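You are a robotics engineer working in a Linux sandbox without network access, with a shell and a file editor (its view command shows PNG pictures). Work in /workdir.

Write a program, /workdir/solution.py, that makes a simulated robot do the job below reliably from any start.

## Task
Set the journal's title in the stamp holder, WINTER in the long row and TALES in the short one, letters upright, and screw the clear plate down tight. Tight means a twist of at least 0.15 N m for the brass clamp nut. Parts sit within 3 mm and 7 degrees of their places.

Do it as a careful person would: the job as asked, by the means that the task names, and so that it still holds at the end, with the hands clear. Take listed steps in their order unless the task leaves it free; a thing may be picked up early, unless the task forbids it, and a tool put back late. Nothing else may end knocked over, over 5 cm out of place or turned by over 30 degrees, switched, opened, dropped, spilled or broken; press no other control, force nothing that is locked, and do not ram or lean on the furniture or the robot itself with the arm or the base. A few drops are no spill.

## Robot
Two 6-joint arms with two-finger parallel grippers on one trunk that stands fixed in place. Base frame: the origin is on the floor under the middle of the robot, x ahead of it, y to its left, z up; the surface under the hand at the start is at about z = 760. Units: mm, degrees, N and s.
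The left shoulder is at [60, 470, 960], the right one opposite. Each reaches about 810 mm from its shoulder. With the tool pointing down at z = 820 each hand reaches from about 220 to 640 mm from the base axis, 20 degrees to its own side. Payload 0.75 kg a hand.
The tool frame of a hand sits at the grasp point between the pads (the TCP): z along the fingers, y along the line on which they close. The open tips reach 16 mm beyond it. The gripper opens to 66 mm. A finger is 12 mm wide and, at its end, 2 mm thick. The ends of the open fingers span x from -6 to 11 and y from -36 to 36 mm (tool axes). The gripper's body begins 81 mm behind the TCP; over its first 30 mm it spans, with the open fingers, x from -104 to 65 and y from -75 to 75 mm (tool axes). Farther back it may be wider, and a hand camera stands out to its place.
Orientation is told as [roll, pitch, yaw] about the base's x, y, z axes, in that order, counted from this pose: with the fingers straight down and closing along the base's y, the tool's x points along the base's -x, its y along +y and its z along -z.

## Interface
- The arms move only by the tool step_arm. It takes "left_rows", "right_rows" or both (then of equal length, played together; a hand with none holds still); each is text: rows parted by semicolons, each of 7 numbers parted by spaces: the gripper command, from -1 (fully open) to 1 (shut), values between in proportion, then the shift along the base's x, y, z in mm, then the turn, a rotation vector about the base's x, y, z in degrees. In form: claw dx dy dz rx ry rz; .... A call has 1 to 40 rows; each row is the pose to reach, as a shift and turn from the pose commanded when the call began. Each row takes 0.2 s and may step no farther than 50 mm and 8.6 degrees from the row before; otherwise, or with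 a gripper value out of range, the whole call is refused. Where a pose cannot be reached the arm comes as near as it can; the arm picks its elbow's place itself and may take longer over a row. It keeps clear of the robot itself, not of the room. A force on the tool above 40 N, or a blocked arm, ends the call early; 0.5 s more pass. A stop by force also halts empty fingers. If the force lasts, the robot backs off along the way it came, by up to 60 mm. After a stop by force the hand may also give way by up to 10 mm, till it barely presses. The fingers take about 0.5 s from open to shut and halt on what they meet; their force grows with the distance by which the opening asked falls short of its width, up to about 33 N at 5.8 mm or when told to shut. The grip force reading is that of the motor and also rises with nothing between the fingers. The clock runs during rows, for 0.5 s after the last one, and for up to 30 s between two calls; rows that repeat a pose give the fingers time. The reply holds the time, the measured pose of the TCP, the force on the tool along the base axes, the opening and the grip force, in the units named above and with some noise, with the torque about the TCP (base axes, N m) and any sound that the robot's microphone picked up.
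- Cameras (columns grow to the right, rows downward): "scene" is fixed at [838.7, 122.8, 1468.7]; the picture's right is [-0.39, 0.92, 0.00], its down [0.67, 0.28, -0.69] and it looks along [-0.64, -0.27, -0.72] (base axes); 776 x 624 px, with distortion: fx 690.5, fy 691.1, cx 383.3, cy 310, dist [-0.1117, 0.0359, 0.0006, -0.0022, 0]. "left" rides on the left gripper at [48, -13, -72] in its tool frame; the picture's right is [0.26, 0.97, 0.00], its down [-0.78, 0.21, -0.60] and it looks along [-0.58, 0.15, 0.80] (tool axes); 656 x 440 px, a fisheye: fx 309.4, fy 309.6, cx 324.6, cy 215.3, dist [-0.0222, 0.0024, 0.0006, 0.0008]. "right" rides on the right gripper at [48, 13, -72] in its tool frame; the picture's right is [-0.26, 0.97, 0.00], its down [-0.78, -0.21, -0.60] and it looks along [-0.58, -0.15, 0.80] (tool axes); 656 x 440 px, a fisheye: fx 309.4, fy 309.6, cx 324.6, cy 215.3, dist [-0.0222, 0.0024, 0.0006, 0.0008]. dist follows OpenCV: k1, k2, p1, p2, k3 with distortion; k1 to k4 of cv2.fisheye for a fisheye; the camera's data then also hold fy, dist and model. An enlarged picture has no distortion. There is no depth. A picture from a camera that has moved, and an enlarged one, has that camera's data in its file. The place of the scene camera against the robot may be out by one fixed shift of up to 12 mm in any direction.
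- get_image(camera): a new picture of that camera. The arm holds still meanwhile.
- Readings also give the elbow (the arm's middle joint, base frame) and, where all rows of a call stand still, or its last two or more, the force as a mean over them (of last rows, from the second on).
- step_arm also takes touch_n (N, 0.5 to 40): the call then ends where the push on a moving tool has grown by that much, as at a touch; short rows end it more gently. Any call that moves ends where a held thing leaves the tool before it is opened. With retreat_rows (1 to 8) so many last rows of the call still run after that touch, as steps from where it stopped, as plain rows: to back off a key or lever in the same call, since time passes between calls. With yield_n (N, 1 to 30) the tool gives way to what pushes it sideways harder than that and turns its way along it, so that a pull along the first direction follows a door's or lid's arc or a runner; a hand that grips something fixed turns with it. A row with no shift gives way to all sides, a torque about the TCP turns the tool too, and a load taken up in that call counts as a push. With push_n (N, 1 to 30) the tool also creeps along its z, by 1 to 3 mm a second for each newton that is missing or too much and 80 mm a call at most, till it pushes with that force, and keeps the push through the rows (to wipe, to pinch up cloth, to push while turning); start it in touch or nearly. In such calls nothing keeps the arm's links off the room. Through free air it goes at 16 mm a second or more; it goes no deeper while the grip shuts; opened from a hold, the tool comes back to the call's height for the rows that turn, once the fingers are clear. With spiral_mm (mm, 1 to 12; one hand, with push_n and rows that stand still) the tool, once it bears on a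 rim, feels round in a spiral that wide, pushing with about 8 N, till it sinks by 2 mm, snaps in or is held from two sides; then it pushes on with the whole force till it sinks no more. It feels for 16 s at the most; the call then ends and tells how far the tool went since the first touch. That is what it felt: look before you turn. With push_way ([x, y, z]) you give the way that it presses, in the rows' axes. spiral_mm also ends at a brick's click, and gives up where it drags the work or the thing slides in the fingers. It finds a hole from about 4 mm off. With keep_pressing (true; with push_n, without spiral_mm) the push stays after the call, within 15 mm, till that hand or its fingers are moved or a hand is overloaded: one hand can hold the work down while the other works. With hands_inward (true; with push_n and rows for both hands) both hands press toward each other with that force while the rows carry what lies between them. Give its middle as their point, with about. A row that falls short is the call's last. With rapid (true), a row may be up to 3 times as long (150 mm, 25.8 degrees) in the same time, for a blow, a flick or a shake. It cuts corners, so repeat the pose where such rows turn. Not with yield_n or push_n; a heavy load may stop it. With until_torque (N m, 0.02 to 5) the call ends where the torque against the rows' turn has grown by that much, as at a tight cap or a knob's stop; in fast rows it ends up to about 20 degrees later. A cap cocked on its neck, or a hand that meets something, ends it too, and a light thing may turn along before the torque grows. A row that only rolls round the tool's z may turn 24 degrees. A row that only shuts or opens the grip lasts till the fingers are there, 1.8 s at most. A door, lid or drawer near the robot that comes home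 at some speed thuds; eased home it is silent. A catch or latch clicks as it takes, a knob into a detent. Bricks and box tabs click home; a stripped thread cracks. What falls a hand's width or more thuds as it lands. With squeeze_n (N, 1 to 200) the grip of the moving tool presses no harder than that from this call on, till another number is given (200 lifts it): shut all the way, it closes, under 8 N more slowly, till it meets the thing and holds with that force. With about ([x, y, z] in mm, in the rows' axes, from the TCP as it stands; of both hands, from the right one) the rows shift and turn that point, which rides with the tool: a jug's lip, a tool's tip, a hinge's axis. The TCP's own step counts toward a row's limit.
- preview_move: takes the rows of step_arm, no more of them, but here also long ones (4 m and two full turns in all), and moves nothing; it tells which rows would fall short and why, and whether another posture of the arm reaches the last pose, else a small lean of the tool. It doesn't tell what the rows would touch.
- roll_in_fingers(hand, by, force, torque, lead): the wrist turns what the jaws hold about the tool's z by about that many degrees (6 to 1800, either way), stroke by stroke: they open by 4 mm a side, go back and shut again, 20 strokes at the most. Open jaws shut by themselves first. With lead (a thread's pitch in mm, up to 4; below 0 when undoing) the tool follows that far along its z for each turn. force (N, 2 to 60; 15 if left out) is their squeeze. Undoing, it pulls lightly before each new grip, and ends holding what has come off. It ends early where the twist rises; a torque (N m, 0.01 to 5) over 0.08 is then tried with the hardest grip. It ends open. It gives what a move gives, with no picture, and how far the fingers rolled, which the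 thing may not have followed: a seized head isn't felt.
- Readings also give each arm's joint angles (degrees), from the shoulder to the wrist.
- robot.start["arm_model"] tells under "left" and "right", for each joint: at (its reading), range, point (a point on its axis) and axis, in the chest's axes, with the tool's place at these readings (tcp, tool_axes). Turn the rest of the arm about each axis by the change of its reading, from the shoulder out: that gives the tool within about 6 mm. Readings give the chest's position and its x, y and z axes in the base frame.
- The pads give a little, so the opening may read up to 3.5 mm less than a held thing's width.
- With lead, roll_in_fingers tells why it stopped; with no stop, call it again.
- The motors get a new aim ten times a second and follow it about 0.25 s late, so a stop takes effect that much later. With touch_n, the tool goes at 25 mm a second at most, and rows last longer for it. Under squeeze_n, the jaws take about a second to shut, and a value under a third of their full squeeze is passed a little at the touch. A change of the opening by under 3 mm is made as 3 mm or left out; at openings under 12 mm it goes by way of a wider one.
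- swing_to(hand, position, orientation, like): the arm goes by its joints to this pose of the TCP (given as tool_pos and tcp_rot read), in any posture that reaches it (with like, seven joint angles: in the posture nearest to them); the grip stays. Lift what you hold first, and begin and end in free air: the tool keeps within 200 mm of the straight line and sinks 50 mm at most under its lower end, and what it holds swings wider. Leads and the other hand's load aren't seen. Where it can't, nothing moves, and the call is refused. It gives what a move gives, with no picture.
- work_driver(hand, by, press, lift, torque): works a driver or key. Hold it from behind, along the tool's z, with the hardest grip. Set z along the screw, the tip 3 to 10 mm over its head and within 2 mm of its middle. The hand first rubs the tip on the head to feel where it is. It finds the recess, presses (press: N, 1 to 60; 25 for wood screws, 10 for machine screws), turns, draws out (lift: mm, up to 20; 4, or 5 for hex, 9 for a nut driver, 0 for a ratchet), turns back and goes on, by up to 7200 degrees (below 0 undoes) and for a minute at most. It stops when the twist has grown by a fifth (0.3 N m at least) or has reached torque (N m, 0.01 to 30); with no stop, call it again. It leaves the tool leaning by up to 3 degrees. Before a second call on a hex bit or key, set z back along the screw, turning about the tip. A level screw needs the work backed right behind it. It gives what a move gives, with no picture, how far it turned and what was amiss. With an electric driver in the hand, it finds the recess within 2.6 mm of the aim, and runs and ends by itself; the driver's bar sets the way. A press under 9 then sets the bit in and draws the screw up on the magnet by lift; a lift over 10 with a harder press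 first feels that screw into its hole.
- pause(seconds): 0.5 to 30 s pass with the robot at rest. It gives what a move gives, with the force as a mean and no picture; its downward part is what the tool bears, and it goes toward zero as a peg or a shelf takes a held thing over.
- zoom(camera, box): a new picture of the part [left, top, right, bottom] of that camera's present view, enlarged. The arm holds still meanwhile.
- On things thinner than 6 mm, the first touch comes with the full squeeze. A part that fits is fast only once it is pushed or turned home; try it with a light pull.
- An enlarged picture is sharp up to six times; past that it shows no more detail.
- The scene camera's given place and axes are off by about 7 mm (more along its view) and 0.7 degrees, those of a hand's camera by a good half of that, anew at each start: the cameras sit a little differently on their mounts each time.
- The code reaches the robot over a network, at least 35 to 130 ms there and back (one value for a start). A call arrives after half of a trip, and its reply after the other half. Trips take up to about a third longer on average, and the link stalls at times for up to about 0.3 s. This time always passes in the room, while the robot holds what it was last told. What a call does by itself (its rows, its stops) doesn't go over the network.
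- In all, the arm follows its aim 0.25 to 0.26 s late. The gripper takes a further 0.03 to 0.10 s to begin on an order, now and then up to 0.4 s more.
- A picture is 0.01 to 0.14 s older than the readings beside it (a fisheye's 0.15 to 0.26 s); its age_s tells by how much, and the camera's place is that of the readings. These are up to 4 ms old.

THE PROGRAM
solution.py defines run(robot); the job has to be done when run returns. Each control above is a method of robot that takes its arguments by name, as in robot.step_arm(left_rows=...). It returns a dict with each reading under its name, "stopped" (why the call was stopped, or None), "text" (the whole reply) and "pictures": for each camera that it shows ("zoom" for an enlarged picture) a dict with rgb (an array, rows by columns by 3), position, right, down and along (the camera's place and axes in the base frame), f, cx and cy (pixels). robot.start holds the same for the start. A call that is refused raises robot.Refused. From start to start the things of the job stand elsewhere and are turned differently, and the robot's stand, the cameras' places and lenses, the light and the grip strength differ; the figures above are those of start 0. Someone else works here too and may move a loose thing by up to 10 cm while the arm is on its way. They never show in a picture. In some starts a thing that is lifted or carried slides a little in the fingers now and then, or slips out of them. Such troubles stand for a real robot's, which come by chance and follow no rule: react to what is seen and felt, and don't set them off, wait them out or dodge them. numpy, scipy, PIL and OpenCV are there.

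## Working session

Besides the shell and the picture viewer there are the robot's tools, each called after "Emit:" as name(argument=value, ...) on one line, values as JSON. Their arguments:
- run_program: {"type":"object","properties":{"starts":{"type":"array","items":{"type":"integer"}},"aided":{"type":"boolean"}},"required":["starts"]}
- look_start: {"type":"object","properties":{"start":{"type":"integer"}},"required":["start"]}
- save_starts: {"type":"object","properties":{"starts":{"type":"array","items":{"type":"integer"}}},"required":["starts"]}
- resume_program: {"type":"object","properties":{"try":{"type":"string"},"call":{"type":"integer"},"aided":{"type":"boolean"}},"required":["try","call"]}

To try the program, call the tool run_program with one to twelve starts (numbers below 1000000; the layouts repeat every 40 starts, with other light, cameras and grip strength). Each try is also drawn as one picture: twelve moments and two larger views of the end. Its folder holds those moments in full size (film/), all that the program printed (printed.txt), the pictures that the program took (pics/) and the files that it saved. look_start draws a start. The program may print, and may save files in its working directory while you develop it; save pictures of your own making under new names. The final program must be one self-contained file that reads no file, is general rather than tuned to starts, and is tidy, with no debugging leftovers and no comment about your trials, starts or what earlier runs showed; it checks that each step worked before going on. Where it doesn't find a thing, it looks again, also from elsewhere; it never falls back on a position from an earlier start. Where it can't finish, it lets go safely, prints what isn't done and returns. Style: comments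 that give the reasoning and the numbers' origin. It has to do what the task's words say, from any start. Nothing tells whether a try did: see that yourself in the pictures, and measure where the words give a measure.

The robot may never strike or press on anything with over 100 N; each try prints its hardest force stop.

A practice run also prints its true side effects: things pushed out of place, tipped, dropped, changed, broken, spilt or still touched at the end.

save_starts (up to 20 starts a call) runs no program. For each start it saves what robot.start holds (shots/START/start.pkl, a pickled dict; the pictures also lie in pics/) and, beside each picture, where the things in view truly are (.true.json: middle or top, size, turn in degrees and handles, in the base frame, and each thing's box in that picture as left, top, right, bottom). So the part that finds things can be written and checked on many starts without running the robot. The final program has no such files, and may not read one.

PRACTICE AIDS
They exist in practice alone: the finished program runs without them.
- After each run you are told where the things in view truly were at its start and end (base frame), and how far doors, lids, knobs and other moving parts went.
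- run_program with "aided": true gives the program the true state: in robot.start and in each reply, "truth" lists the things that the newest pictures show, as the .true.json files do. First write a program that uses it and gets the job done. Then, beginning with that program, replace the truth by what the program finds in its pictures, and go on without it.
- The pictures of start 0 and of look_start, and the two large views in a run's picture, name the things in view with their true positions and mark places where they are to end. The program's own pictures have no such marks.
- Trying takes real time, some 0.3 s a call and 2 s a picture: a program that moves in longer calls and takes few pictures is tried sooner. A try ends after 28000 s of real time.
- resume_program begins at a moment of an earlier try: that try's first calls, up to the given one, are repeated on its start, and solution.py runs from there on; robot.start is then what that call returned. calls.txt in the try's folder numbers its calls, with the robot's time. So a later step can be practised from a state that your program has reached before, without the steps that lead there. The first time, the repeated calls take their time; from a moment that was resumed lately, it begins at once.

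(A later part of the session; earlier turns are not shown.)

```bash
cd /workdir; cat src/c2_holder.py src/c3_parts.py src/a_base.py
```

```text
# ---------------------------------------------------------------- the holder

# The holder's frame lies on the table under its middle, x in reading direction and
# y toward the long row, at the back. All sizes are measured on its pictures.
PITCH, ROW, POCKET = 17.1, 18.0, 7.3       # pocket spacing, rows' offset, half a pocket
FLOOR, RAILS, STUD_TOP = 8.0, 26.0, 67.5
STUD_X = 75.0
TYPE_HIGH, PLATE_HIGH, NUT_HIGH = 50.0, 56.0, 70.0     # tops of the parts in their places
TITLE = [(letter, (index - (len(word) - 1) / 2) * PITCH, y)
         for word, y in (("WINTER", ROW), ("TALES", -ROW)) for index, letter in enumerate(word)]
BY_CHANCE = 3                       # so many stamps of a row of the rack have the title's spacing
STUDS = [corners((x - 3, x + 3), (-3, 3), (6, STUD_TOP)) for x in (-STUD_X, STUD_X)]
HOLDER = [corners((-95, 95), (-45, 45), (0, 8)), corners((-62, 62), (-34, 34), (0, RAILS))] + STUDS


def holder_creases():
    """Edges of the chamfers round the pockets; the channel column numbers their kinds."""
    rows = []
    for kind, (y, z) in enumerate([(34, 24.5), (32.5, 26), (26.8, 26), (25.3, 24.5), (10.7, 24.5), (9.2, 26)]):
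        for side in (0, 1):
            line = (-1) ** side * y
            rows.append(edge((-60, line, z), (60, line, z), (0, 1, 0), 2 * kind + side, 3))
    for kind, (x, z) in enumerate([(POCKET, 23.5), (-POCKET, 23.5), (8.5, 24.7), (-8.5, 24.7)]):
        for _, middle, y in TITLE:
            rows.append(edge((middle + x, y - 6, z), (middle + x, y + 6, z), (1, 0, 0), 12 + kind, 2))
    for kind, (x, z) in enumerate([(62, 23.5), (-62, 23.5), (60.8, 24.7), (-60.8, 24.7)]):
        for y in (ROW, -ROW):
            rows.append(edge((x, y - 6, z), (x, y + 6, z), (1, 0, 0), 16 + kind, 1))
    return np.vstack(rows)


CREASES = holder_creases()


def holder_pattern(x, y):
    """Dark pockets in a brown block on a grey base."""
    block, base = within(x, y, 62, 34), within(x, y, 95, 45)
    pockets = sum(within(x - px, y - py, POCKET, POCKET) for _, px, py in TITLE)
    return -0.3 * base - 0.4 * block - 0.6 * pockets, 0.5 * block - 0.15 * base


def spot_holder(views, middle, half):
    grid, maps, _ = plan_view(views, middle, half, 2.0, TABLE + RAILS - 4)
    frame, score = best_match(grid, maps[:2], holder_pattern, 100, range(0, 360, 4))
    return raised(frame, 4 - RAILS), score


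def holder_under(stamps):
    """The holder's pose if more of the stamps stand as in the title than may by chance, else None."""
    def pairs(frame):
        return [((x, y, TYPE_HIGH), stamp.frame[:3, 3]) for letter, x, y in TITLE for stamp in stamps
                if stamp.letter == letter and apart(frame @ pose((x, y, 0)), stamp.frame) < 7]

    best = max((pairs(stamp.frame @ flat(0, 0, 0, yaw) @ pose((-x, -y, -TYPE_HIGH)))
                for stamp, (letter, x, y), yaw in itertools.product(stamps, TITLE, (0, 180))
                if stamp.letter == letter), key=len, default=[])
    if len(best) <= BY_CHANCE:
        return None
    places, seen = np.array(best).swapaxes(0, 1)
    (x, y, _), (u, v, _) = (places - places.mean(0)).T, (seen - seen.mean(0)).T
    yaw = angle_of(x @ v - y @ u, x @ u + y @ v)
    return flat(*seen.mean(0)[:2], TABLE + TYPE_HIGH, yaw) @ pose(-places.mean(0))


def is_covered(views, frame):
    """Whether the plate is on: the brown rail between the rows is 0.2 in RED, under the plate -0.05."""
    rail = at(frame, corners(range(-48, 49, 4), (-3, 0, 3), [RAILS]))[None]
    stamps = [at(frame, STAMP + (x, y, TYPE_HIGH)) for _, x, y in TITLE]
    reds = [[1]]
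    for view in views:
        shown = sample(view.hidden | view.mask(stamps), view.pixels(rail), 1) == 0
        reds.append(view.values(RED, rail)[shown] - view.arm.cast[RED])
    return np.median(np.concatenate(reds)) < 0.05


def best_move(score, reach, heights):
    """The move (x, y, z, yaw) of up to reach mm that scores highest; z only if heights is set."""
    def best(move, *spans):
        return max((move + step for step in np.array(list(itertools.product(*spans)))), key=score)

    shifts, move = np.arange(-reach, reach + 0.1, 0.5), np.zeros(4)
    for _ in range(2):
        move = best(move, [0], shifts, [0], 0.7 * shifts)
        move = best(move, shifts, shifts, [0], [0])
    for step in (0.4, 0.4, 0.2, 0.2, 0.1, 0.1):
        near = np.array([-step, 0, step])
        move = best(move, near, near, 2 * near if heights else [0], near)
    return move


def fit_holder(views, frame, reach, title, covers):
    """Refines the holder's pose by its creases and by the part of the title that is set.

    Returns the pose, or None if the holder is not there.
    """
    bodies = [at(frame, stud) for stud in STUDS] + [at(frame, STAMP + (x, y, TYPE_HIGH)) for _, x, y in title]
    crease_sights, label_sights, grid = [], [], LABEL_GRID[::2, ::2]
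    for view in views:
        hidden = view.hidden | view.mask(covers)
        pixels, normals = project_edges(view, frame, CREASES)
        shown = sample(cv2.dilate(hidden | view.mask(bodies), disc(8)), pixels[None], 1)[0] == 0
        if shown.any():
            crease_sights.append((view, np.log(view.channels[LIGHT]), CREASES[shown], normals[shown]))
        for letter, x, y in title:
            points = grid + (x, y, TYPE_HIGH)
            if not sample(hidden, view.pixels(at(frame, points)), 1).any():
                label_sights.append((view, points, normalised(printed(letter, grid))))

    def contrast(moved):
        # Which side of a crease is brighter depends on the light, but is the same for
        # all creases of one kind. So slopes are summed by kind before their sign is dropped.
        total = 0
        for view, light, creases, normals in crease_sights:
            pixels = view.pixels(at(moved, creases[:, :3]))
            after, before = sample(light, np.array([pixels + normals, pixels - normals]))
            total += abs(np.bincount(creases[:, 9].astype(int), np.clip(after - before, -0.15, 0.15))).sum()
        return total / max(sum(len(sight[2]) for sight in crease_sights), 1)

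    def likeness(moved):
        return sum(pattern @ normalised(view.values(LIGHT, at(moved, points)))
                   for view, points, pattern in label_sights) / max(len(label_sights), 2)

    def score(move):
        return 10 * contrast(frame @ flat(*move)) + likeness(frame @ flat(*move))

    found = frame @ flat(*best_move(score, reach, len(views) > 1))
    NOTE("holder", contrast(found), likeness(found), len(label_sights), inverse(frame) @ found)
    # In place the contrast is about 0.1 and the likeness 0.9.
    return found if contrast(found) > 0.06 or likeness(found) > 0.7 else None
# ---------------------------------------------------------------- rack, plate and nuts

# Each has its frame in the middle of its top, x along its length. Sizes as measured.
RACK = corners((-88, 88), (-66, 66), (-16, 0))
PLATE = corners((-90, 90), (-27, 27), (-6, 0))
CIRCLE = np.array([about(2, angle)[:, 0] for angle in range(0, 360, 10)])
NUT_THICK, LEAD = 14.0, 1.0         # the nut's height, and the pitch of its thread
NUT = np.vstack([11.7 * CIRCLE, 11.7 * CIRCLE - (0, 0, NUT_THICK)])
NUT_EDGES = np.vstack([ring(4.3 * CIRCLE, 0, LIGHT, 1), ring(11.8 * CIRCLE - (0, 0, 1), 1, YELLOW, 3)])


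def find_rack(views, stamps):
    """The wooden slab round which most stamps stand."""
    middle = np.median([frame[:3, 3] for frame in stamps], 0)
    grid, maps, _ = plan_view(views, middle, 180, 2.0, TABLE + 16)
    frame, _ = best_match(grid, [np.clip(maps[WARM], 0, 0.35)], lambda x, y: [within(x, y, 88, 66)],
                          104, range(0, 180, 3))
    frame, share, _ = fit(views, frame, lambda view, frame: outline(view, frame, RACK, WARM, step=3),
                          (4, 4, 0.1, 0.01, 0.01, 3), (5, 3, 1.5), [at(stamp, STAMP) for stamp in stamps])
    return frame if share > 0.5 else None


def plate_edges(view, frame):
    return outline(view, frame, PLATE, TINT, -1, 2)


def find_plate(views):
    """The plate, on the ribs of its board or flat on the table, by the step in tint round it."""
    def pattern(x, y):
        return np.gradient(cv2.GaussianBlur(np.float32(~within(x, y, 90, 27)), (0, 0), 0.8))

    fits = []
    for height in (TABLE + 19, TABLE + 3):
        grid, maps, _ = plan_view(views, (400, -300), 330, 2.0, height)
        # Stronger steps count no more than the plate's own, of 0.03 a cell.
        slopes = np.clip(np.gradient(maps[RED]), -0.03, 0.03)
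        frame, _ = best_match(grid, slopes, pattern, 96, range(0, 180, 2), cv2.TM_CCORR)
        fits.append(fit(views, raised(frame, 3), plate_edges, (4, 4, 4, 0.1, 0.1, 3), (5, 3, 1.5, 0.7)))
    frame, share, _ = max(fits, key=lambda result: result[1])
    return frame if share > 0.5 else None


def held_plate(view, expected):
    """The pose of the plate in the fingers, or None: against a glaring table it is not to be seen.

    Between the pads it can only slide in their plane and swing about their line.
    """
    def model(view, frame):
        return np.vstack([outline(view, frame, PLATE, channel, -1, 2) for channel in (TINT, LIGHT)])

    pinch = view.tool @ pose(PINCH)
    guesses = [pinch @ pose((x, 0, z), about(1, swing)) @ inverse(pinch) @ expected
               for x in (0, -6, 6, -12, 12) for z in (0, 4) for swing in (0, -5, 5, -10, 10)]
    fits = [fit([view], guess, model, (4, 0.7, 2, 0.5, 3, 0.7), (4, 2, 1, 0.7)) for guess in guesses]
    frame, share, _ = max(fits, key=lambda result: result[2])
    NOTE("held plate", share, inverse(expected) @ frame)
    return frame if share > 0.6 else None


def nut_edges(view, frame):
    """The bore and the knurled rim of the top; the nut's side mirrors its surroundings."""
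    return NUT_EDGES


def nuts_in(view):
    """The nuts in a view, as (None, pose, merit)."""
    found, scale = [], view.f / (view.eye[2] - TABLE)
    brass = cv2.GaussianBlur(view.channels[YELLOW], (0, 0), 0.7 * scale) > view.arm.cast[YELLOW] + 0.2
    for pixels in view.blobs(brass, 150 * scale ** 2):
        # The top's size tells roughly how far away it is: it measures 2.7 in truth.
        middle, size = ink_moments(view.on_level(pixels, TABLE + 16))
        for distance in (2.7 / size, 1):
            guess = pose(view.eye + (middle - view.eye) * distance)
            frame, share, count = fit([view], guess, nut_edges, (6, 6, 8, 0.1, 0.1, 0.1), (4, 2, 1, 0.6))
            if share > 0.55 and count > 35:
                # Its distance is uncertain, but it cannot be sunk into the table.
                nearer = min(1, (view.eye[2] - TABLE - NUT_THICK) / (view.eye[2] - frame[2, 3]))
                found.append((None, pose(view.eye + (frame[:3, 3] - view.eye) * nearer), count))
                break
    return found


def merged(sightings, spacing):
    """One (letter, pose) per thing: the best sighting, at the mean place of those near it."""
    things = []
    for letter, frame, _ in sorted(sightings, key=lambda sighting: -sighting[2]):
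        if all(apart(frame, other) > spacing for _, other in things):
            places = [other[:3, 3] for name, other, _ in sightings
                      if name == letter and apart(frame, other) < 6]
            things.append((letter, pose(np.mean(places, 0), frame[:3, :3])))
    return things


def open_table(views):
    """Points of the table, each with its distance from anything that is not bare table."""
    grid, maps, seen = plan_view(views, (400, -100), 300, 2.0, TABLE)
    light, warm, red = (cv2.medianBlur(values, 5) for values in maps)
    # Shadows take less than 1 off the light; the robot's own stand is darker.
    bare = seen & (light > -1) & (abs(warm) < 0.2) & (abs(red) < 0.12)
    room = 2.0 * cv2.distanceTransform(np.pad(np.uint8(bare), 1), cv2.DIST_L2, 5)[1:-1, 1:-1]
    return grid[::8, ::8].reshape(-1, 3), room[::8, ::8].ravel()
"""Set WINTER / TALES in the stamp holder and screw the clear plate down.

The arms' readings are out by several degrees, so both arms first calibrate
themselves on pictures of the table. From then on everything is measured with
the hand cameras, right before it is touched. Lengths are in mm, angles in
degrees, and a pose is a 4 x 4 matrix in the base frame.
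"""
import contextlib
import copy
import functools
import itertools

import cv2
import numpy as np
from scipy.optimize import least_squares
from scipy.spatial.transform import Rotation

TABLE = 760.0                       # height of the table, from the task


class Trouble(Exception):
    """A step did not work out; the message says what was seen or felt."""


# ---------------------------------------------------------------- geometry

def turn(vector):
    return Rotation.from_rotvec(np.radians(vector)).as_matrix()


def turn_of(rotation):
    return np.degrees(Rotation.from_matrix(rotation).as_rotvec())


def about(axis, angle):
    """Rotation about the x (0), y (1) or z (2) axis."""
    i, j = (axis + 1) % 3, (axis + 2) % 3
    rotation = np.eye(3)
    rotation[i, i] = rotation[j, j] = np.cos(np.radians(angle))
    rotation[j, i] = np.sin(np.radians(angle))
    rotation[i, j] = -rotation[j, i]
    return rotation


def pose(position=(0, 0, 0), rotation=np.eye(3)):
    matrix = np.eye(4)
    matrix[:3, :3], matrix[:3, 3] = rotation, position
    return matrix


def flat(x, y, z, yaw):
    return pose((x, y, z), about(2, yaw))


def raised(frame, height):
    return pose((0, 0, height)) @ frame


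def inverse(frame):
    return pose(-frame[:3, :3].T @ frame[:3, 3], frame[:3, :3].T)


def at(frame, points):
    return np.asarray(points, float) @ frame[:3, :3].T + frame[:3, 3]


def length(vector):
    return np.linalg.norm(vector, axis=-1)


def unit(vector):
    return vector / (length(vector)[..., None] + 1e-12)


def angle_of(y, x):
    return np.degrees(np.arctan2(y, x))


def arc_of(cosine):
    return np.degrees(np.arccos(np.clip(cosine, -1, 1)))


def yaw_of(frame):
    return angle_of(frame[1, 0], frame[0, 0])


def wrapped(angle, period=360):
    return (angle + period / 2) % period - period / 2


def apart(a, b):
    """Distance of two poses, as seen from above."""
    return length(a[:2, 3] - b[:2, 3])


def corners(xs, ys, zs):
    return np.array(list(itertools.product(xs, ys, zs)), float)
```

View /workdir/runs/038_start298/pics/773_zoom.png

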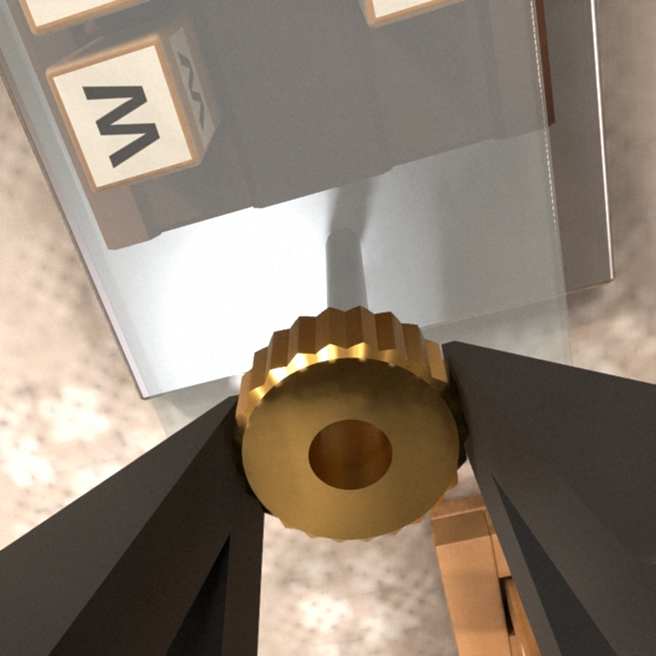

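```bash
cd /workdir; cat src/d_arm.py; sed -n 288,315p src/f_job.py
```

```text
# ---------------------------------------------------------------- the arms

# Links, from robot.start["arm_model"]: the upper arm has a crank at the elbow.
UPPER_ARM, CRANK, FOREARM, HAND = 300.0, 59.55, 300.0, 199.8
# Joint ranges kept to: inside the model's, and clear of the stretched elbow
# and the straight wrist, where small moves of the tool need large ones.
JOINT_LOW = np.array([-150, -80, 24, -110, 22, -166])
JOINT_HIGH = np.array([150, 65, 165, 110, 120, 166])
# A soft joint rests DROOP beyond its command and trails it by FRICTION either way.
# The second rows count per unit of load (mm that the hand sinks per degree of
# the joint). All are fitted to the readings after free moves, to within about 1 mm.
DROOP = np.array([[0, -0.31, 0.36, 0, 0, 0], [0, 0.18, 0, 0.26, 0.32, 0]])
FRICTION = np.array([[0.1, 0.07, 0.44, 0.1, 0.18, 0.14], [0, 0.09, 0, 0, 0, 0]])
UPRIGHT_REACH = 570.0               # from the shoulder, with the elbow still bent by 48 degrees
FINE_JOINTS = [1, 3, 4, 5]
FINGERS_DOWN = np.diag([-1.0, 1.0, -1.0])
# The hand cameras in their tool frames, from the task.
MOUNTS = {"left": pose((48, -13, -72), turn((-31.2, -24.01, 72.45))),
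          "right": pose((48, 13, -72), turn((-25.7, -33.38, 100.78)))}
# Parts of the hand picture to enlarge: 56 degrees wide ahead of the fingers,
# 40 degrees wide round their tips, and between them to the end of a held plate.
WIDE, CLOSE, BEHIND = [198, 10, 458, 270], [228, 50, 428, 250], [198, 140, 458, 400]
WIDE_OPEN = 66.0
# The fingers toe in, so they hold with their tips, whose middle is at PINCH.
PINCH = np.array([3.4, 0, 16.2])
# At this height of the TCP a hanging stamp clears the studs by 15 mm.
CRUISE = TABLE + 126


def overhead(tool):
    return raised(tool, max(0, CRUISE - tool[2, 3]))


def finger_hulls(width):
    """Convex parts of both fingers in the tool frame, measured on silhouettes."""
    blade = np.vstack([corners((-1.54, 8.41), (-0.07, 1.67), [16.2]),
                       corners((-30, 21.1), (8.9, 33.9), [-52])])
    root = corners((-30, 19), (12, 70), (-30, -52))
    return [(part + (0, width / 2, 0)) * (1, side, 1) for part in (blade, root) for side in (1, -1)]


def filled(part, spacing):
    """Points all through a body with eight corners."""
    cell = part.reshape(2, 2, 2, 3)
    for axis in range(3):
        count = int(length(np.diff(cell, axis=axis)).max() / spacing) + 2
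        cell = np.linspace(cell.take(0, axis), cell.take(1, axis), count, axis=axis)
    return cell.reshape(-1, 3)


@functools.cache
def hand_points(opening):
    """The fingers, their carriages, the camera, the gripper's body as the task gives it,
    and a margin for what is wider farther back."""
    behind = [corners((-30, 20), (-75, 75), (-52, -81)), corners((25, 68), (-35, 35), (-59, -81)),
              corners((-104, 65), (-75, 75), (-81, -111)), corners((-124, -104), (-75, 75), (-104, -150))]
    return np.vstack([filled(part, 6) for part in finger_hulls(opening)[:2]]
                     + [filled(part, 10) for part in finger_hulls(opening)[2:] + behind])


def meets_stand(tool):
    """The arms stand on a slab; preview_move keeps the hand 180 mm ahead or 870 mm high."""
    x, _, z = at(tool, hand_points(WIDE_OPEN)).T
    return np.any((x < 185) & (z < 872))


class Arm:
    """One arm. Poses are true ones: the calibration is applied both ways."""

    def __init__(self, robot, side):
        self.robot, self.side = robot, side
        self.shoulder = np.add(robot.start["chest position"],
                               robot.start["arm_model"][side]["point"][1]).round()
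        self.errors, self.mount = np.zeros((3, 6)), MOUNTS[side]
        self.opening, self.cast, self.trim = WIDE_OPEN, np.zeros(5), np.zeros(6)
        self.aim, self.command, self.drift = None, None, 0
        self.read(robot.start)

    def forward(self, joints):
        waist = about(2, joints[0])
        forearm = waist @ about(1, joints[1] + joints[2])
        hand = forearm @ about(2, joints[3]) @ about(1, joints[4]) @ about(2, joints[5])
        elbow = self.shoulder + waist @ about(1, joints[1]) @ (CRANK, 0, UPPER_ARM)
        return pose(elbow + FOREARM * forearm[:, 2] + HAND * hand[:, 2], hand)

    def solve(self, tool):
        """Joint angles for a tool pose, with the elbow up and the wrist unflipped."""
        wrist = tool[:3, 3] - HAND * tool[:3, 2] - self.shoulder
        span, upper = length(wrist), np.hypot(CRANK, UPPER_ARM)
        waist, lean = angle_of(wrist[1], wrist[0]), angle_of(length(wrist[:2]), wrist[2])
        shoulder = (lean - angle_of(CRANK, UPPER_ARM)
                    - arc_of((upper ** 2 + span ** 2 - FOREARM ** 2) / (2 * upper * span)))
        forearm = lean + arc_of((FOREARM ** 2 + span ** 2 - upper ** 2) / (2 * FOREARM * span))
        hand = (about(2, waist) @ about(1, forearm)).T @ tool[:3, :3]
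        return np.array([waist, shoulder, forearm - shoulder, angle_of(hand[1, 2], hand[0, 2]),
                         arc_of(hand[2, 2]), angle_of(hand[2, 1], -hand[2, 0])])

    def misreading(self, joints):
        """A joint's true angle less its reading: an offset and a wave of two per turn."""
        phase = np.radians(2 * joints)
        return self.errors[0] + self.errors[1] * np.sin(phase) + self.errors[2] * np.cos(phase)

    def tool_at(self, joints):
        return self.forward(joints + self.misreading(joints))

    def joints_for(self, tool):
        joints = self.solve(tool)
        return joints - self.misreading(joints - self.errors[0])

    def reaches(self, tool):
        """Whether a pose can be reached from above."""
        return all(np.all((JOINT_LOW < joints) & (joints < JOINT_HIGH))
                   for joints in map(self.joints_for, (overhead(tool), tool))) and not meets_stand(tool)

    def stretch(self, tool):
        """Degrees by which the elbow is straighter than 58, from where on moves scatter more."""
        return max(0, 58 - self.joints_for(tool)[2])

    def read(self, reply):
        rotation = Rotation.from_euler("xyz", reply[self.side + "_tcp_rot"], degrees=True)
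        self.joints = self.solve(pose(reply[self.side + "_tool_pos"],
                                      rotation.as_matrix() @ FINGERS_DOWN))
        self.width = reply[self.side + "_gripper_width"]
        self.reply = reply

    @property
    def tool(self):
        return self.tool_at(self.joints)

    @property
    def torque(self):
        """The twist on the tool, in N m. The last joint is a spring of 0.147 N m a degree (fitted
        to the torque readings), and its lag tells the twist with a third of their scatter."""
        return 0.147 * (self.command[5] - self.joints[5])

    def levers(self, joints, point):
        """How far a point of the tool goes per degree of each joint."""
        return np.array([at(self.forward(joints + step), point) for step in np.eye(6)]) \
            - at(self.forward(joints), point)

    def command_for(self, joints, sense):
        """The command under which joints that move in that sense (or 0) get there."""
        load = -self.levers(joints, (-10, 0, -120))[:, 2]
        return joints - DROOP[0] - DROOP[1] * load + sense * (FRICTION[0] + FRICTION[1] * load)

    def anchor(self):
        """Rows count from the last command, so make that known with an absolute move."""
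        self.aim, self.trim = raised(self.tool, 2), np.zeros(6)
        self.swing(self.command_for(self.joints_for(self.aim), 0))

    def swing(self, command):
        tool, self.command = self.forward(command), command
        angles = Rotation.from_matrix(tool[:3, :3] @ FINGERS_DOWN).as_euler("xyz", degrees=True)
        self.read(self.robot.swing_to(hand=self.side, position=tool[:3, 3].tolist(),
                                      orientation=angles.tolist(),
                                      like=list(self.reply[self.side + "_joint angles"])))
        self.drift = 0

    def send(self, commands):
        """Plays joint commands as rows of step_arm."""
        for first in range(0, len(commands), 40):
            batch, origin = commands[first:first + 40], self.forward(self.command)
            rows = [np.r_[1 - 2 * self.opening / WIDE_OPEN, tool[:3, 3] - origin[:3, 3],
                          turn_of(tool[:3, :3] @ origin[:3, :3].T)]
                    for tool in map(self.forward, batch)]
            text = ";".join(" ".join(f"{value:.3f}" for value in row) for row in rows)
            self.read(self.robot.step_arm(**{self.side + "_rows": text}))
            self.command, self.drift = batch[-1], self.drift + 0.012
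            reason = self.reply["stopped"] or next((key for key in self.reply if "out of reach" in key), None)
            if reason:
                self.anchor()
                raise Trouble(f"the {self.side} arm did not get there: {reason}")

    def line(self, start, goal, step):
        """Poses along a straight line. The hand turns as the joints would turn it,
        which keeps the twist joint inside its range."""
        a, b = self.solve(start), self.solve(goal)
        hands = [self.forward(a + (b - a) * t)[:3, :3] for t in np.linspace(0, 1, 7)]
        swing = sum(length(turn_of(p.T @ q)) for p, q in zip(hands, hands[1:]))
        count = int(max(length(goal[:3, 3] - start[:3, 3]) / step, swing / 5.5)) + 1
        return [pose(start[:3, 3] + (goal[:3, 3] - start[:3, 3]) * t,
                     self.forward(a + (b - a) * t)[:3, :3]) for t in np.arange(1, count + 1) / count]

    def glide(self, *legs):
        """Follows legs (pose, mm per row), leading each moving joint by its friction.

        The lead is taken off at the end, or the joints would creep on.
        """
        commands, last, sense = [], self.joints_for(self.aim) + self.trim, np.zeros(6)
        for goal, step in legs:
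            for tool in self.line(self.aim, goal, step):
                joints = self.joints_for(tool) + self.trim
                moving = abs(joints - last) > 0.06
                sense, last = np.where(moving, np.sign(joints - last), sense), np.where(moving, joints, last)
                commands.append(self.command_for(joints, sense))
            self.aim = goal
        self.send(commands + [commands[-1], self.command_for(joints, 0)])

    def travel(self, goal):
        """Up, across and down to a pose, above everything on the table."""
        self.trim = np.zeros(6)
        self.glide((overhead(self.aim), 12), (overhead(goal), 28), (goal, 12))
        self.renew_command()

    def renew_command(self):
        """The robot's idea of the last command creeps away from ours with every call."""
        if self.drift > 0.12:
            self.swing(self.command)

    def park(self):
        self.travel(pose((300, 0.77 * self.shoulder[1], TABLE + 200), FINGERS_DOWN))

    def settle(self, goal, point=PINCH, tolerance=0.9, yaw_tolerance=1.0):
        """Comes down to a pose in free air, again and again till a point of the tool is there.

        What it misses by is trimmed off the shoulder and the wrist, whose steps are
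        finer than the waist's. The trim stays for the way further down.
        """
        for _ in range(6):
            self.glide((raised(goal, 9), 8), (goal, 4))
            # The height scatters most and matters least, so it is trimmed by half only.
            miss = (at(goal, point) - at(self.tool, point)) * (1, 1, 0.5)
            yaw = turn_of(goal[:3, :3] @ self.tool[:3, :3].T)[2]
            yaws = [turn_of(self.forward(self.joints + step)[:3, :3] @ self.forward(self.joints)[:3, :3].T)[2]
                    for step in np.eye(6)]
            effects = np.c_[self.levers(self.joints, point), yaws][FINE_JOINTS]
            self.trim[FINE_JOINTS] += 0.6 * np.clip(np.linalg.solve(effects.T, np.r_[miss, yaw]), -0.8, 0.8)
            if length(miss[:2]) < tolerance and abs(miss[2]) < 2 and abs(yaw) < yaw_tolerance:
                return
        if length(miss) > 5:
            raise Trouble(f"the {self.side} hand stays {length(miss):.0f} mm off its place")

    def lower(self, goal, step=4.0):
        """Straight down to a pose, or till something is met; returns the height left.

        Friction hides light touches from the force reading, but the arm is a spring of
        1.5 N a mm, and in free air it sticks for 6 mm at most: staying further behind
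        its aim means a touch, of some 10 N. Stretched out it is softer and sticks longer.
        """
        sticking = 6.5 + 0.12 * self.stretch(goal)
        while (left := self.tool[2, 3] - goal[2, 3]) > 1.5:
            behind = self.tool[2, 3] - self.aim[2, 3]
            if behind > sticking:
                self.aim = raised(self.aim, behind - 0.5)
                self.send([self.command_for(self.joints_for(self.aim) + self.trim, 0)])
                break
            down = np.clip(min(step, sticking + 1.5 - behind), 2, max(left, 2))
            self.glide((raised(goal, left - behind - down), 4.1))
        return left

    def stir(self, radius):
        """Bears down with some 5 N and goes round, so that a part caught on an edge slips in."""
        middle = raised(self.aim, -3.5)
        sides = CIRCLE[np.arange(0, 60, 6) % 36]
        self.glide(*[(pose(radius * side) @ middle, 4) for side in sides], (middle, 4))

    def twist(self, angle, step):
        """Turns the last joint alone to that angle, by so many degrees a row."""
        start, self.aim = self.command, self.aim @ flat(0, 0, 0, angle - self.command[5])
        self.send(np.linspace(start, np.r_[start[:5], angle], int(abs(angle - start[5]) / step) + 2)[1:])

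    def roll(self, angle):
        """Turns the hand about its pinch, and forward by the thread's lead, as a nut goes."""
        pinch = self.aim @ pose(PINCH)
        self.glide(*[(pinch @ flat(0, 0, LEAD * part / 360, part) @ pose(-PINCH), 4)
                     for part in np.linspace(0, angle, int(angle / 16) + 2)[1:]])

    def grip(self, opening):
        """Sets the fingers' gap; 0 shuts them with full force."""
        self.opening = opening
        self.send([self.command] * 3)

    def look(self, box=WIDE):
        # A picture is up to 0.26 s old, so the arm must have been still for longer.
        self.read(self.robot.pause(seconds=0.5))
        return View(self.robot.zoom(camera=self.side, box=box)["pictures"]["zoom"], self)

    def vantages(self, point, distance, headings, tilts=(-15, 0, -30, 15)):
        """Reachable tool poses that have a point in the middle of the WIDE view.

        At no tilt the fingers point down and the view slants by 23 degrees toward
        the heading; a negative tilt makes it steeper.
        """
        sight = at(self.mount, distance * np.array([0, -0.24, 0.97]))
        for tilt, heading in itertools.product(tilts, headings):
            rotation = about(2, heading) @ about(1, -tilt) @ FINGERS_DOWN
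            tool = pose(point - rotation @ sight, rotation)
            if self.reaches(tool):
                yield tool


# ---------------------------------------------------------------- calibration

def table_features(view):
    """SIFT features of the table's pattern: their lines of sight and descriptors."""
    step = 0.5
    grid = level_grid(view.on_level(np.array([[328, 328]]), TABLE)[0], 190, step, TABLE)
    light = view.values(LIGHT, grid)
    pattern = np.clip(128 + 600 * (light / (cv2.GaussianBlur(light, (0, 0), 12) + 1) - 1), 0, 255)
    usable = view.shows(grid) & (length(grid - view.eye) < 340) & (view.values(WARM, grid) < 0.5)
    keys, descriptors = cv2.SIFT_create(900, contrastThreshold=0.008).detectAndCompute(
        pattern.astype(np.uint8), cv2.erode(usable.astype(np.uint8), disc(8)))
    points = grid[0, 0] + step * np.array([(*key.pt, 0) for key in keys]).reshape(-1, 3)
    return points, view.rays(view.pixels(points)), descriptors


def table_matches(views):
    """Per pair of views, the lines of sight to the same spots of the table."""
    features, matches = [table_features(view) for view in views], []
    for i, j in itertools.combinations(range(len(views)), 2):
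        (points_i, rays_i, looks_i), (points_j, rays_j, looks_j) = features[i], features[j]
        # Uncalibrated views disagree by up to 45 mm, less than the pattern's repeat.
        near = length(points_i[:, None] - points_j) < 45
        if near.sum() < 50:
            continue
        pairs = np.array([(found[0].queryIdx, found[0].trainIdx) for found in
                          cv2.BFMatcher().knnMatch(looks_i, looks_j, 2, near.astype(np.uint8))
                          if len(found) == 2 and found[0].distance < 0.75 * found[1].distance])
        if len(pairs) < 8:
            continue
        a, b = points_i[pairs[:, 0], :2].copy(), points_j[pairs[:, 1], :2].copy()
        _, agree = cv2.estimateAffine2D(a, b, ransacReprojThreshold=1.2)
        if agree is not None and agree.sum() >= 8:
            pairs = pairs[agree[:, 0] > 0][:60]
            matches.append((i, j, rays_i[pairs[:, 0]], rays_j[pairs[:, 1]]))
    return matches


def find_fingers(arm, views):
    """Shifts the camera's mount till the fingers' outline lies on that in the views."""
    def model(view, frame):
        edges = np.vstack([outline(view, frame, blade, LIGHT, -1, 1.0)
                           for blade in finger_hulls(view.width)[:2]])
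        return edges[edges[:, 2] > -10]

    for view in views:
        view.place(np.eye(4))
        view.hidden[:] = 0
    fingers, share, _ = fit(views, np.eye(4), model, (4, 4, 7, 0.01, 0.01, 0.01), (9, 5, 2, 1, 0.5))
    if share > 0.5:
        arm.mount = inverse(fingers) @ arm.mount
    for view in views:
        view.place()
    return share


def table_colour(views):
    """The table's channels in one camera: it is the brighter half of what is seen."""
    values = np.hstack([[channel[::8, ::8].ravel() for channel in view.channels] for view in views])
    return np.median(values[:, values[LIGHT] > np.median(values[LIGHT])], 1)


def calibrate(arms, views):
    """Fits the joints' errors and the cameras' turn so that all views agree on the table.

    Returns the median disagreement that is left.
    """
    for arm in arms:
        own = [view for view in views if view.arm is arm]
        find_fingers(arm, own)
        arm.cast = table_colour(own)
    mounts, matches = [arm.mount for arm in arms], table_matches(views)
    if not matches:
        return np.inf
    # Expected sizes of the offsets, the waves and the mount's turn, as measured.
    spread = np.r_[1.2, 0.5, 0.5, 3, 1.5, 3, [0.3] * 12, [0.4] * 3]

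    def disagreement(values):
        for arm, mount, errors in zip(arms, mounts, values.reshape(len(arms), -1) * spread):
            arm.errors = errors[:18].reshape(3, 6)
            arm.mount = pose(PINCH, turn(errors[18:])) @ pose(-PINCH) @ mount
        cameras = [view.arm.tool_at(view.joints) @ view.arm.mount for view in views]
        return np.vstack([meet_level(cameras[i], a, TABLE) - meet_level(cameras[j], b, TABLE)
                          for i, j, a, b in matches])[:, :2]

    def misfit(values, scale):
        # Wrong matches count for little, but the expected sizes count in full: they
        # alone tell an offset of the twist joint from a turn of the camera.
        misses = disagreement(values).ravel() / scale
        return np.r_[np.sign(misses) * np.sqrt(np.log1p(misses ** 2)), 0.7 * values]

    values = np.zeros(len(arms) * len(spread))
    for scale in (6, 1.5, 0.4):
        values = least_squares(misfit, values, args=(scale,), max_nfev=12).x
    left = np.median(length(disagreement(values)))
    for view in views:
        view.place()
    return left
                return
        raise Trouble("the hand or its load met something above the table")

    def insert(self, arm, held, place):
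        """Puts the held stamp down to the floor of a pocket; returns the pocket's pose."""
        # One slanting view is least sure along the row, so the last tries aim a little to either side.
        for aside in (0, 0, 1.3, -1.3):
            # From here the foot clears the set stamps by 16 mm, even if it has slid.
            arm.travel(raised(self.holder @ place @ inverse(held), 58))
            view = arm.look(CLOSE)
            held = self.in_hand(view, held)
            NOTE("held", held)
            self.follow_holder([view], [at(view.tool @ held, STAMP)])
            goal, foot = self.holder @ place @ pose((aside, 0, 0)) @ inverse(held), at(held, (0, 0, -42))
            # The gap to a neighbour is 3 mm; the pocket's rim is RAILS - FLOOR above the goal.
            arm.settle(raised(goal, 49), foot, 1.5)
            if arm.lower(raised(goal, RAILS - FLOOR + 12), 7) < 3:
                arm.settle(raised(goal, RAILS - FLOOR + 6), foot)
                left = arm.lower(goal)
                # The rubber foot is narrower than the wood, which may catch on the rim.
                for radius in (1.5, 2.2, 3):
                    if 4 < left < RAILS - FLOOR - 2.5:
                        arm.stir(radius)
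                        left = arm.lower(goal)
                        NOTE("stir", radius, left)
                if left < 6:
                    return self.holder @ place
            arm.glide((raised(arm.aim, 20), 4))
```

```bash
cd /workdir; cat dev/h.py dev/full.py dev/final.py dev/ed.py; cat dev/lib.py; grep -n "NUT_" src/e_plan.py; sed -n 695,735p runs/037_start298/calls.txt | cut -c1-260; cat runs/038_start298/printed.txt
```

```text
import pickle,traceback,time,sys
np.set_printoptions(precision=2,suppress=True,linewidth=200)
D=dict(views=[],log=[],calls=[]);TAG=['']
def _who():
    f=sys._getframe(2);o=[]
    while f and len(o)<6:
        if f.f_code.co_filename==_who.__code__.co_filename and f.f_code.co_name not in('g','look','<listcomp>','<genexpr>','send','run','look_at'): o.append(f.f_code.co_name)
        f=f.f_back
    return o
class Proxy:
    def __init__(s,r,n=0): s.r=r;s.start=r.start;s.Refused=r.Refused;s.n=n
    def __getattr__(s,k):
        f=getattr(s.r,k)
        def g(**a):
            r=f(**a);s.n+=1
            if k=='zoom': s.pic=r['pictures']['zoom']
            D['calls'].append((s.n,k,{x:y for x,y in r.items() if x not in('pictures','text','truth')},r['text'] if k not in('step_arm','zoom','pause') or r.get('stopped') or len(r)>20 else '',r.get('truth') if k=='zoom' else None,_who(),{a_.side:a_.aim for a_ in ARMS},{a_.side:(a_.trim.copy(),a_.command) for a_ in ARMS}));return r
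        return g
ARMS=[]
_look=Arm.look
def look(a,box=WIDE):
    v=_look(a,box);w=_who();D['views'].append(dict(f=v.f,cx=v.centre[0],cy=v.centre[1],side=a.side,joints=v.joints,width=v.width,tag=w[0] if w else '',extra=dict(call=a.robot.n,who=w)));return v
Arm.look=look
def log(*a): D['log'].append((ARMS[0].robot.n if ARMS else 0,)+a)
NOTE=log
def save(arms):
    import resource;D['rss']=resource.getrusage(0).ru_maxrss/1e3;D['cpu']=time.process_time()
    D['cal']={a.side:(a.errors,a.mount) for a in arms};D['cast']={a.side:a.cast for a in arms};pickle.dump(D,open('log.pkl','wb'))
def _state(o): return {k:v for k,v in vars(o).items() if k not in('robot','arms','left','right','working','stamps','load')}
def snap(job,name):
    D.setdefault('snaps',{})[name]=copy.deepcopy(dict(n=job.left.robot.n,job=_state(job),arms=[_state(a) for a in job.arms],working=job.working and job.working.side,stamps=[vars(s) for s in job.stamps]))
def begin(robot,resume=None):
    """resume=(run folder, snap name)"""
    if resume:
        E=pickle.load(open(f'/workdir/runs/{resume[0]}/log.pkl','rb'));S=E['snaps'][resume[1]];D['start']=E['start']
        p=Proxy(robot,S['n']);p.start=E['start'];job=Job(p);vars(job).update(S['job'])
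        for a,s in zip(job.arms,S['arms']): vars(a).update(s);a.read(robot.start);a.cast=np.r_[a.cast[:4],4*a.cast[2]]
        job.working={'left':job.left,'right':job.right,None:None}[S['working']];job.stamps=[]
        for s in S['stamps']: job.stamps.append(Stamp(None,None));vars(job.stamps[-1]).update(s)
    else:
        D['start']={k:v for k,v in robot.start.items() if k!='pictures'};job=Job(Proxy(robot))
    ARMS[:]=job.arms;return job
_ms=Job.move_stamp
def move_stamp(job,stamp,arm,grasp,goal):
    snap(job,job.left.robot.n);log('move',stamp.letter,arm.side,stamp.frame,grasp.tool,goal);r=_ms(job,stamp,arm,grasp,goal);log("moved",stamp.letter,stamp.frame,goal,r);return r
Job.move_stamp=move_stamp
def _snapped(name):
    f=getattr(Job,name)
    def g(job,*a,**k):
        snap(job,job.left.robot.n);log('begin',name,*a,job.left.reply['time'],job.right.reply['time']);return f(job,*a,**k)
    setattr(Job,name,g)
for _n in('draw_holder','survey','lay_plate','fit_nut','screw','withdraw'): _snapped(_n)
_run,_Job=run,Job
def run(robot):
    global Job
    job=begin(robot);Job=lambda r:job
    try: _run(robot)
    except Exception: print(traceback.format_exc()[-700:])
    finally: save(job.arms)
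"""Builds the final solution.py: src without the NOTE lines."""
import glob,re
parts=[re.sub(r'^ *NOTE\(.*\)\n','',open(f).read(),flags=re.M).strip('\n') for f in sorted(glob.glob('/workdir/src/*.py'))]
open('/workdir/solution.py','w').write('\n\n\n'.join(parts)+'\n')
import os
os.chdir('/workdir')
def sub(f,a,b):
    f=[x for x in __import__('glob').glob(f'src/{f}*.py')][0] if '/' not in f else f
    s=open(f).read();assert s.count(a)==1,(f,a,s.count(a));open(f,'w').write(s.replace(a,b))
def between(f,a,b,new):
    """replace from a up to (not including) b; b=None: to the end"""
    f=[x for x in __import__('glob').glob(f'src/{f}*.py')][0] if '/' not in f else f
    s=open(f).read();assert s.count(a)==1,(f,a,s.count(a));i=s.index(a);j=len(s) if b is None else s.index(b,i+1);open(f,'w').write(s[:i]+new+s[j:])
import glob,pickle,json,sys,time
for _f in sorted(glob.glob('/workdir/src/*.py')): exec(compile(open(_f).read(),_f,'exec'))
sys.path.insert(0,'/workdir/dev');from mont import mont
np.set_printoptions(precision=2,suppress=True,linewidth=200)
class Fake: pass
import os
def pic(d,D,i):
    p=D['views'][i]
    if 'png' in p: return cv2.imdecode(p['png'],1)
    F=sorted(glob.glob(f'/workdir/runs/{d}/pics/*zoom.png'),key=lambda f:int(os.path.basename(f).split('_')[0]))[-len(D['views']):]
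    return cv2.imread(F[i])[...,::-1].copy()
NOTE=lambda *a:None
def load_run(d,only=None):
    D=pickle.load(open(glob.glob(f'/workdir/runs/{d}')[0]+'/log.pkl','rb'));r=Fake();r.start=D['start'];A={s:Arm(r,s) for s in('left','right')};V=[]
    for s in A:
        if np.ndim(D['cal'][s][0])==2: A[s].errors,A[s].mount=D['cal'][s]
    for i,p in enumerate(D['views']):
        if only and not only(i,p): continue
        if 'rgb' not in p: p=dict(p,rgb=pic(d,D,i))
        a=A[p['side']];a.joints,a.width=p['joints'],p['width'];v=View(p,a);v.rgb=p['rgb'];v.tag=p['tag'];v.extra=p.get('extra');v.index=i;V.append(v)
    for s in A:
        if 'cast' in D and len(D['cast'][s])>=4: A[s].cast=np.r_[D['cast'][s][:4],4*D['cast'][s][2]]
        elif V: A[s].cast=table_colour([v for v in V if v.arm is A[s]] or V)
    return D,A,V
def bgr(v,g=1): return np.ascontiguousarray((255*(v.rgb[...,::-1]/255)**g).astype(np.uint8))
def dots(im,v,P,col=(0,255,0),s=1,r=1):
    for p in v.pixels(np.asarray(P,float).reshape(-1,3)): cv2.circle(im,tuple(np.clip(((p+.5)*s-.5)*8,-1e5,1e5).round().astype(int).tolist()),int(8*r),col,-1,16,3)
    return im
def truth(s):
    S=pickle.load(open(f'/workdir/shots/{s%40}/start.pkl','rb'));T={}
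    for c in('scene','left','right'):
        for t in json.load(open(f'/workdir/shots/{s%40}/pics/000_{c}.true.json'))['things']: T[t['name'],tuple(t['centre'])]=t
    return list(T.values())
def align(s,V):
    """rigid map from true base frame to the calibrated one, from labels"""
    tr=[t for t in truth(s) if t['name'].startswith('letter') and t['name'].endswith('stamp') and not t['tilt']];P=[];Q=[]
    for v in V:
        for k,T,sc in standing_stamps(v):
            c=min(tr,key=lambda t:length(t['centre'][:2]-T[:2,3]));p=np.add(c['centre'],(0,0,21))
            if length(p[:2]-T[:2,3])<16 and c['name'][7].upper()==k: P.append(p);Q.append(v.on_level(v.pixels(T[None,:3,3]),p[2])[0])
    x=least_squares(lambda x:(at(flat(x[0],x[1],0,x[2]),P)-Q).ravel(),np.zeros(3),loss='soft_l1').x;return flat(x[0],x[1],0,x[2])
HOLD=lambda s:flat({20:490,22:490,38:490,28:540}.get(s%40,440),min([-240,-190,-140,-90],key=lambda y:abs(y-235-[t for t in truth(s) if 'plate' in t['name']][0]['centre'][1])),760,-90)
def show(run,idx,n=3,size=400,g=.8):
    D=pickle.load(open(f'/workdir/runs/{run}/log.pkl','rb'));ims=[]
    for i in idx:
        p=D['views'][i];im=np.ascontiguousarray((255*(pic(run,D,i)[...,::-1]/255)**g).astype(np.uint8));im=cv2.resize(im,(size,size),interpolation=cv2.INTER_AREA);cv2.putText(im,f"{i%len(D['views'])} {p['tag']} c{p['extra']['call']}",(4,14),0,.45,(0,255,255),1);ims.append(im)
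    tile(ims,n)
def tile(ims,n,f='/workdir/dev/p.png'):
    while len(ims)%n: ims.append(np.zeros_like(ims[0]))
    cv2.imwrite(f,np.vstack([np.hstack(ims[i:i+n]) for i in range(0,len(ims),n)]))
def calls(run,a,b=None):
    D,A,_=load_run(run,lambda i,p:False);C=[c for c in D['calls'] if a<=c[0]<=(b or 1e9)] if a>0 else D['calls'][a:];last={}
    for n,k,r,t,_,w,aim,*_ in C:
        o=[]
        for s in A:
            if s+'_tool_pos' not in r: continue
            A[s].read(r);T=A[s].tool
            if aim[s] is not None and (s not in last or length(last[s]-T[:3,3])>.15 or k=='zoom' and s==last.get('s')): o.append(f"{s[0]} {T[:3,3].round(1)} d{(T[:3,3]-aim[s][:3,3]).round(1)} rot{length(turn_of(T[:3,:3].T@aim[s][:3,:3])):.1f} w{A[s].width} F{r[s+'_ft_force']}");last['s']=s
            last[s]=T[:3,3]
        if k!='pause': print(n,k[:4],r.get('time',''),'/'.join(w[:3]),*o,r.get('stopped') or '')
def jl(run,a,b,side='right'):
    D,A,_=load_run(run,lambda i,p:False);A=A[side];pq=pc=None
    for n,k,r,t,_,w,aim,cm in D['calls']:
        if a<=n<=b and k=='step_arm':
            A.read(r);q=A.joints;c=cm[side][1];tg=A.joints_for(aim[side])+cm[side][0]
            if pq is not None: print(n,w[1][:6],'dtg',(tg-pq[1])[[0,1,2,4]],'dq',(q-pq[0])[[0,1,2,4]],'q-tg',(q-tg)[[0,1,2,4]],'dz %.1f'%(A.tool[2,3]-aim[side][2,3]),r[side+'_ft_force'])
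            else: print('q',q,'lever z',A.levers(q,(0,0,0))[:,2],'droop',q-A.command_for(q,0),'fric',A.command_for(q,1)-A.command_for(q,0))
            pq=q,tg
def logs(run,a=0,b=1e9,skip=()):
    D=pickle.load(open(glob.glob(f'/workdir/runs/{run}')[0]+'/log.pkl','rb'))
    def f(x):
        if isinstance(x,np.ndarray) and x.shape==(4,4): return f'{x[:3,3].round(1)}/{turn_of(x[:3,:3]).round(1)}'
        return np.round(x,2) if isinstance(x,(float,np.ndarray)) else x
    for l in D['log']:
        if a<=l[0]<=b and l[1] not in skip: print(*map(f,l))
def tw(run,a,b):
    D,A,_=load_run(run,lambda i,p:False);A=A['right']
    for n,k,r,t,_,w,aim,cm in D['calls']:
        if a<=n<=b and k in('step_arm','swing_to'):
            A.read(r);print(n,'/'.join(w[:2])[:16],'q6 %.1f c6 %.1f'%(A.joints[5],cm['right'][1][5]),A.tool[:3,3].round(1),'d',(A.tool[:3,3]-aim['right'][:3,3]).round(1),'w',A.width,'g',r['right_finger_force'],'Tz',r['right_torque'][2],r['right_ft_force'],(r.get('stopped') or '')[:30])
def P(run): return pickle.load(open(glob.glob(f'/workdir/runs/{run}')[0]+'/log.pkl','rb'))
def troubles(run):
    D=P(run);print(run,'rss %.0f cpu %.0f'%(D.get('rss',0),D.get('cpu',0)),*[f'[{l[0]}] {l[2][:45]}' for l in D['log'] if l[1]=='trouble'][:int(sys.argv[1]) if len(sys.argv)>1 else 3],sep=' | ')
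def vidx(run,call,n=1):
    D=P(run);k=max(i for i,p in enumerate(D['views']) if p['extra']['call']<=call);return list(range(k-n+1,k+1))
def shows(items,n=3,size=400,g=.8):
    ims=[]
    for run,call,k in items:
        D=P(run)
        for i in vidx(run,call,k):
            p=D['views'][i];im=np.ascontiguousarray((255*(pic(run,D,i)[...,::-1]/255)**g).astype(np.uint8));im=cv2.resize(im,(size,size),interpolation=cv2.INTER_AREA);cv2.putText(im,f"{run[9:]} {p['tag']} c{p['extra']['call']}",(4,14),0,.45,(0,0,255),1);ims.append(im)
    tile(ims,n)
def raw_views(run,t0,t1,side='right',width=66):
    """views of a run without log, with the camera places as read (uncalibrated)"""
    Z=[(int(l.split()[0]),float(l.split()[1])) for l in open(f'/workdir/runs/{run}/calls.txt') if l.split()[3]=='zoom']
    F=sorted(glob.glob(f'/workdir/runs/{run}/pics/*zoom.png'),key=lambda f:int(os.path.basename(f).split('_')[0]));V=[]
    r=Fake();r.start=P('034_start161')['start'];a=Arm(r,side);a.width=width
    for (c,t),f in zip(Z,F):
        if t0<=t<=t1:
            p=json.load(open(f[:-3]+'json'));p['rgb']=cv2.imread(f)[...,::-1].copy();v=View(p,a)
            u,_,w=np.linalg.svd(np.array([p['right'],p['down'],p['along']]).T);v.place(pose(p['position'],u@w)@inverse(a.mount));v.call,v.time=c,t;V.append(v)
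    return V
50:PLATE_DEPTH, NUT_DEPTH, FETCHING_DEPTH, STUD_DEPTH = 9.0, 9.5, 8.0, 12.0
52:NUT_GRASP, = pinches(NUT_DEPTH, 23.5, [0], [0])
144:        rests = [flat(*rest[:2, 3], TABLE + NUT_THICK, yaw_of(rest)) for rest in self.rests(True)]
145:        return self.move(frame, rests, lambda rest: effort(self.arms[1], NUT_GRASP, rest, self.obstacles),
695 1312.5 s step_arm
696 1314.3 s step_arm
697 1315.8 s step_arm
698 1317.3 s step_arm
699 1318.7 s step_arm
700 1320.1 s step_arm
701 1322.3 s step_arm
702 1328.3 s step_arm
703 1329.2 s swing_to
704 1330.3 s pause
705 1330.4 s zoom
706 1332.5 s step_arm
707 1334.8 s step_arm
708 1336.0 s step_arm
709 1337.2 s step_arm
710 1338.4 s step_arm
711 1339.6 s step_arm
712 1340.8 s step_arm
713 1342.2 s step_arm
714 1343.4 s step_arm
715 1344.2 s step_arm
716 1345.6 s step_arm
717 1348.2 s step_arm
718 1349.8 s step_arm
719 1350.6 s swing_to
720 1351.7 s pause
721 1351.8 s zoom
722 1353.1 s step_arm
723 1355.8 s step_arm
724 1357.4 s step_arm
725 1362.2 s step_arm
726 1366.7 s step_arm
727 1367.8 s pause
728 1367.9 s zoom
729 1372.7 s step_arm
730 1373.8 s pause
731 1373.9 s zoom
732 1378.8 s step_arm
733 1379.9 s pause
734 1380.0 s zoom
735 1383.6 s step_arm
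{'right_tool_pos': [440.8, -159.8, 844.9], 'right_tcp_rot': [-1.8, 1.0, 94.2], 'right_ft_force': [-7.2, -4.5, -1.5], 'right_torque': [0.06, -0.19, 0.04], 'right_gripper_width': 23.0, 'right_finger_force': 21.0, 'right_elbow': [226.9, -330.0, 1175.1]}
[('brass clamp nut', [442.0, -317.0, 824.0], 0), ('brass clamp nut', [441.0, -166.0, 834.0], 3), ('stamp holder', [441.0, -241.0, 793.0], 0)]
```

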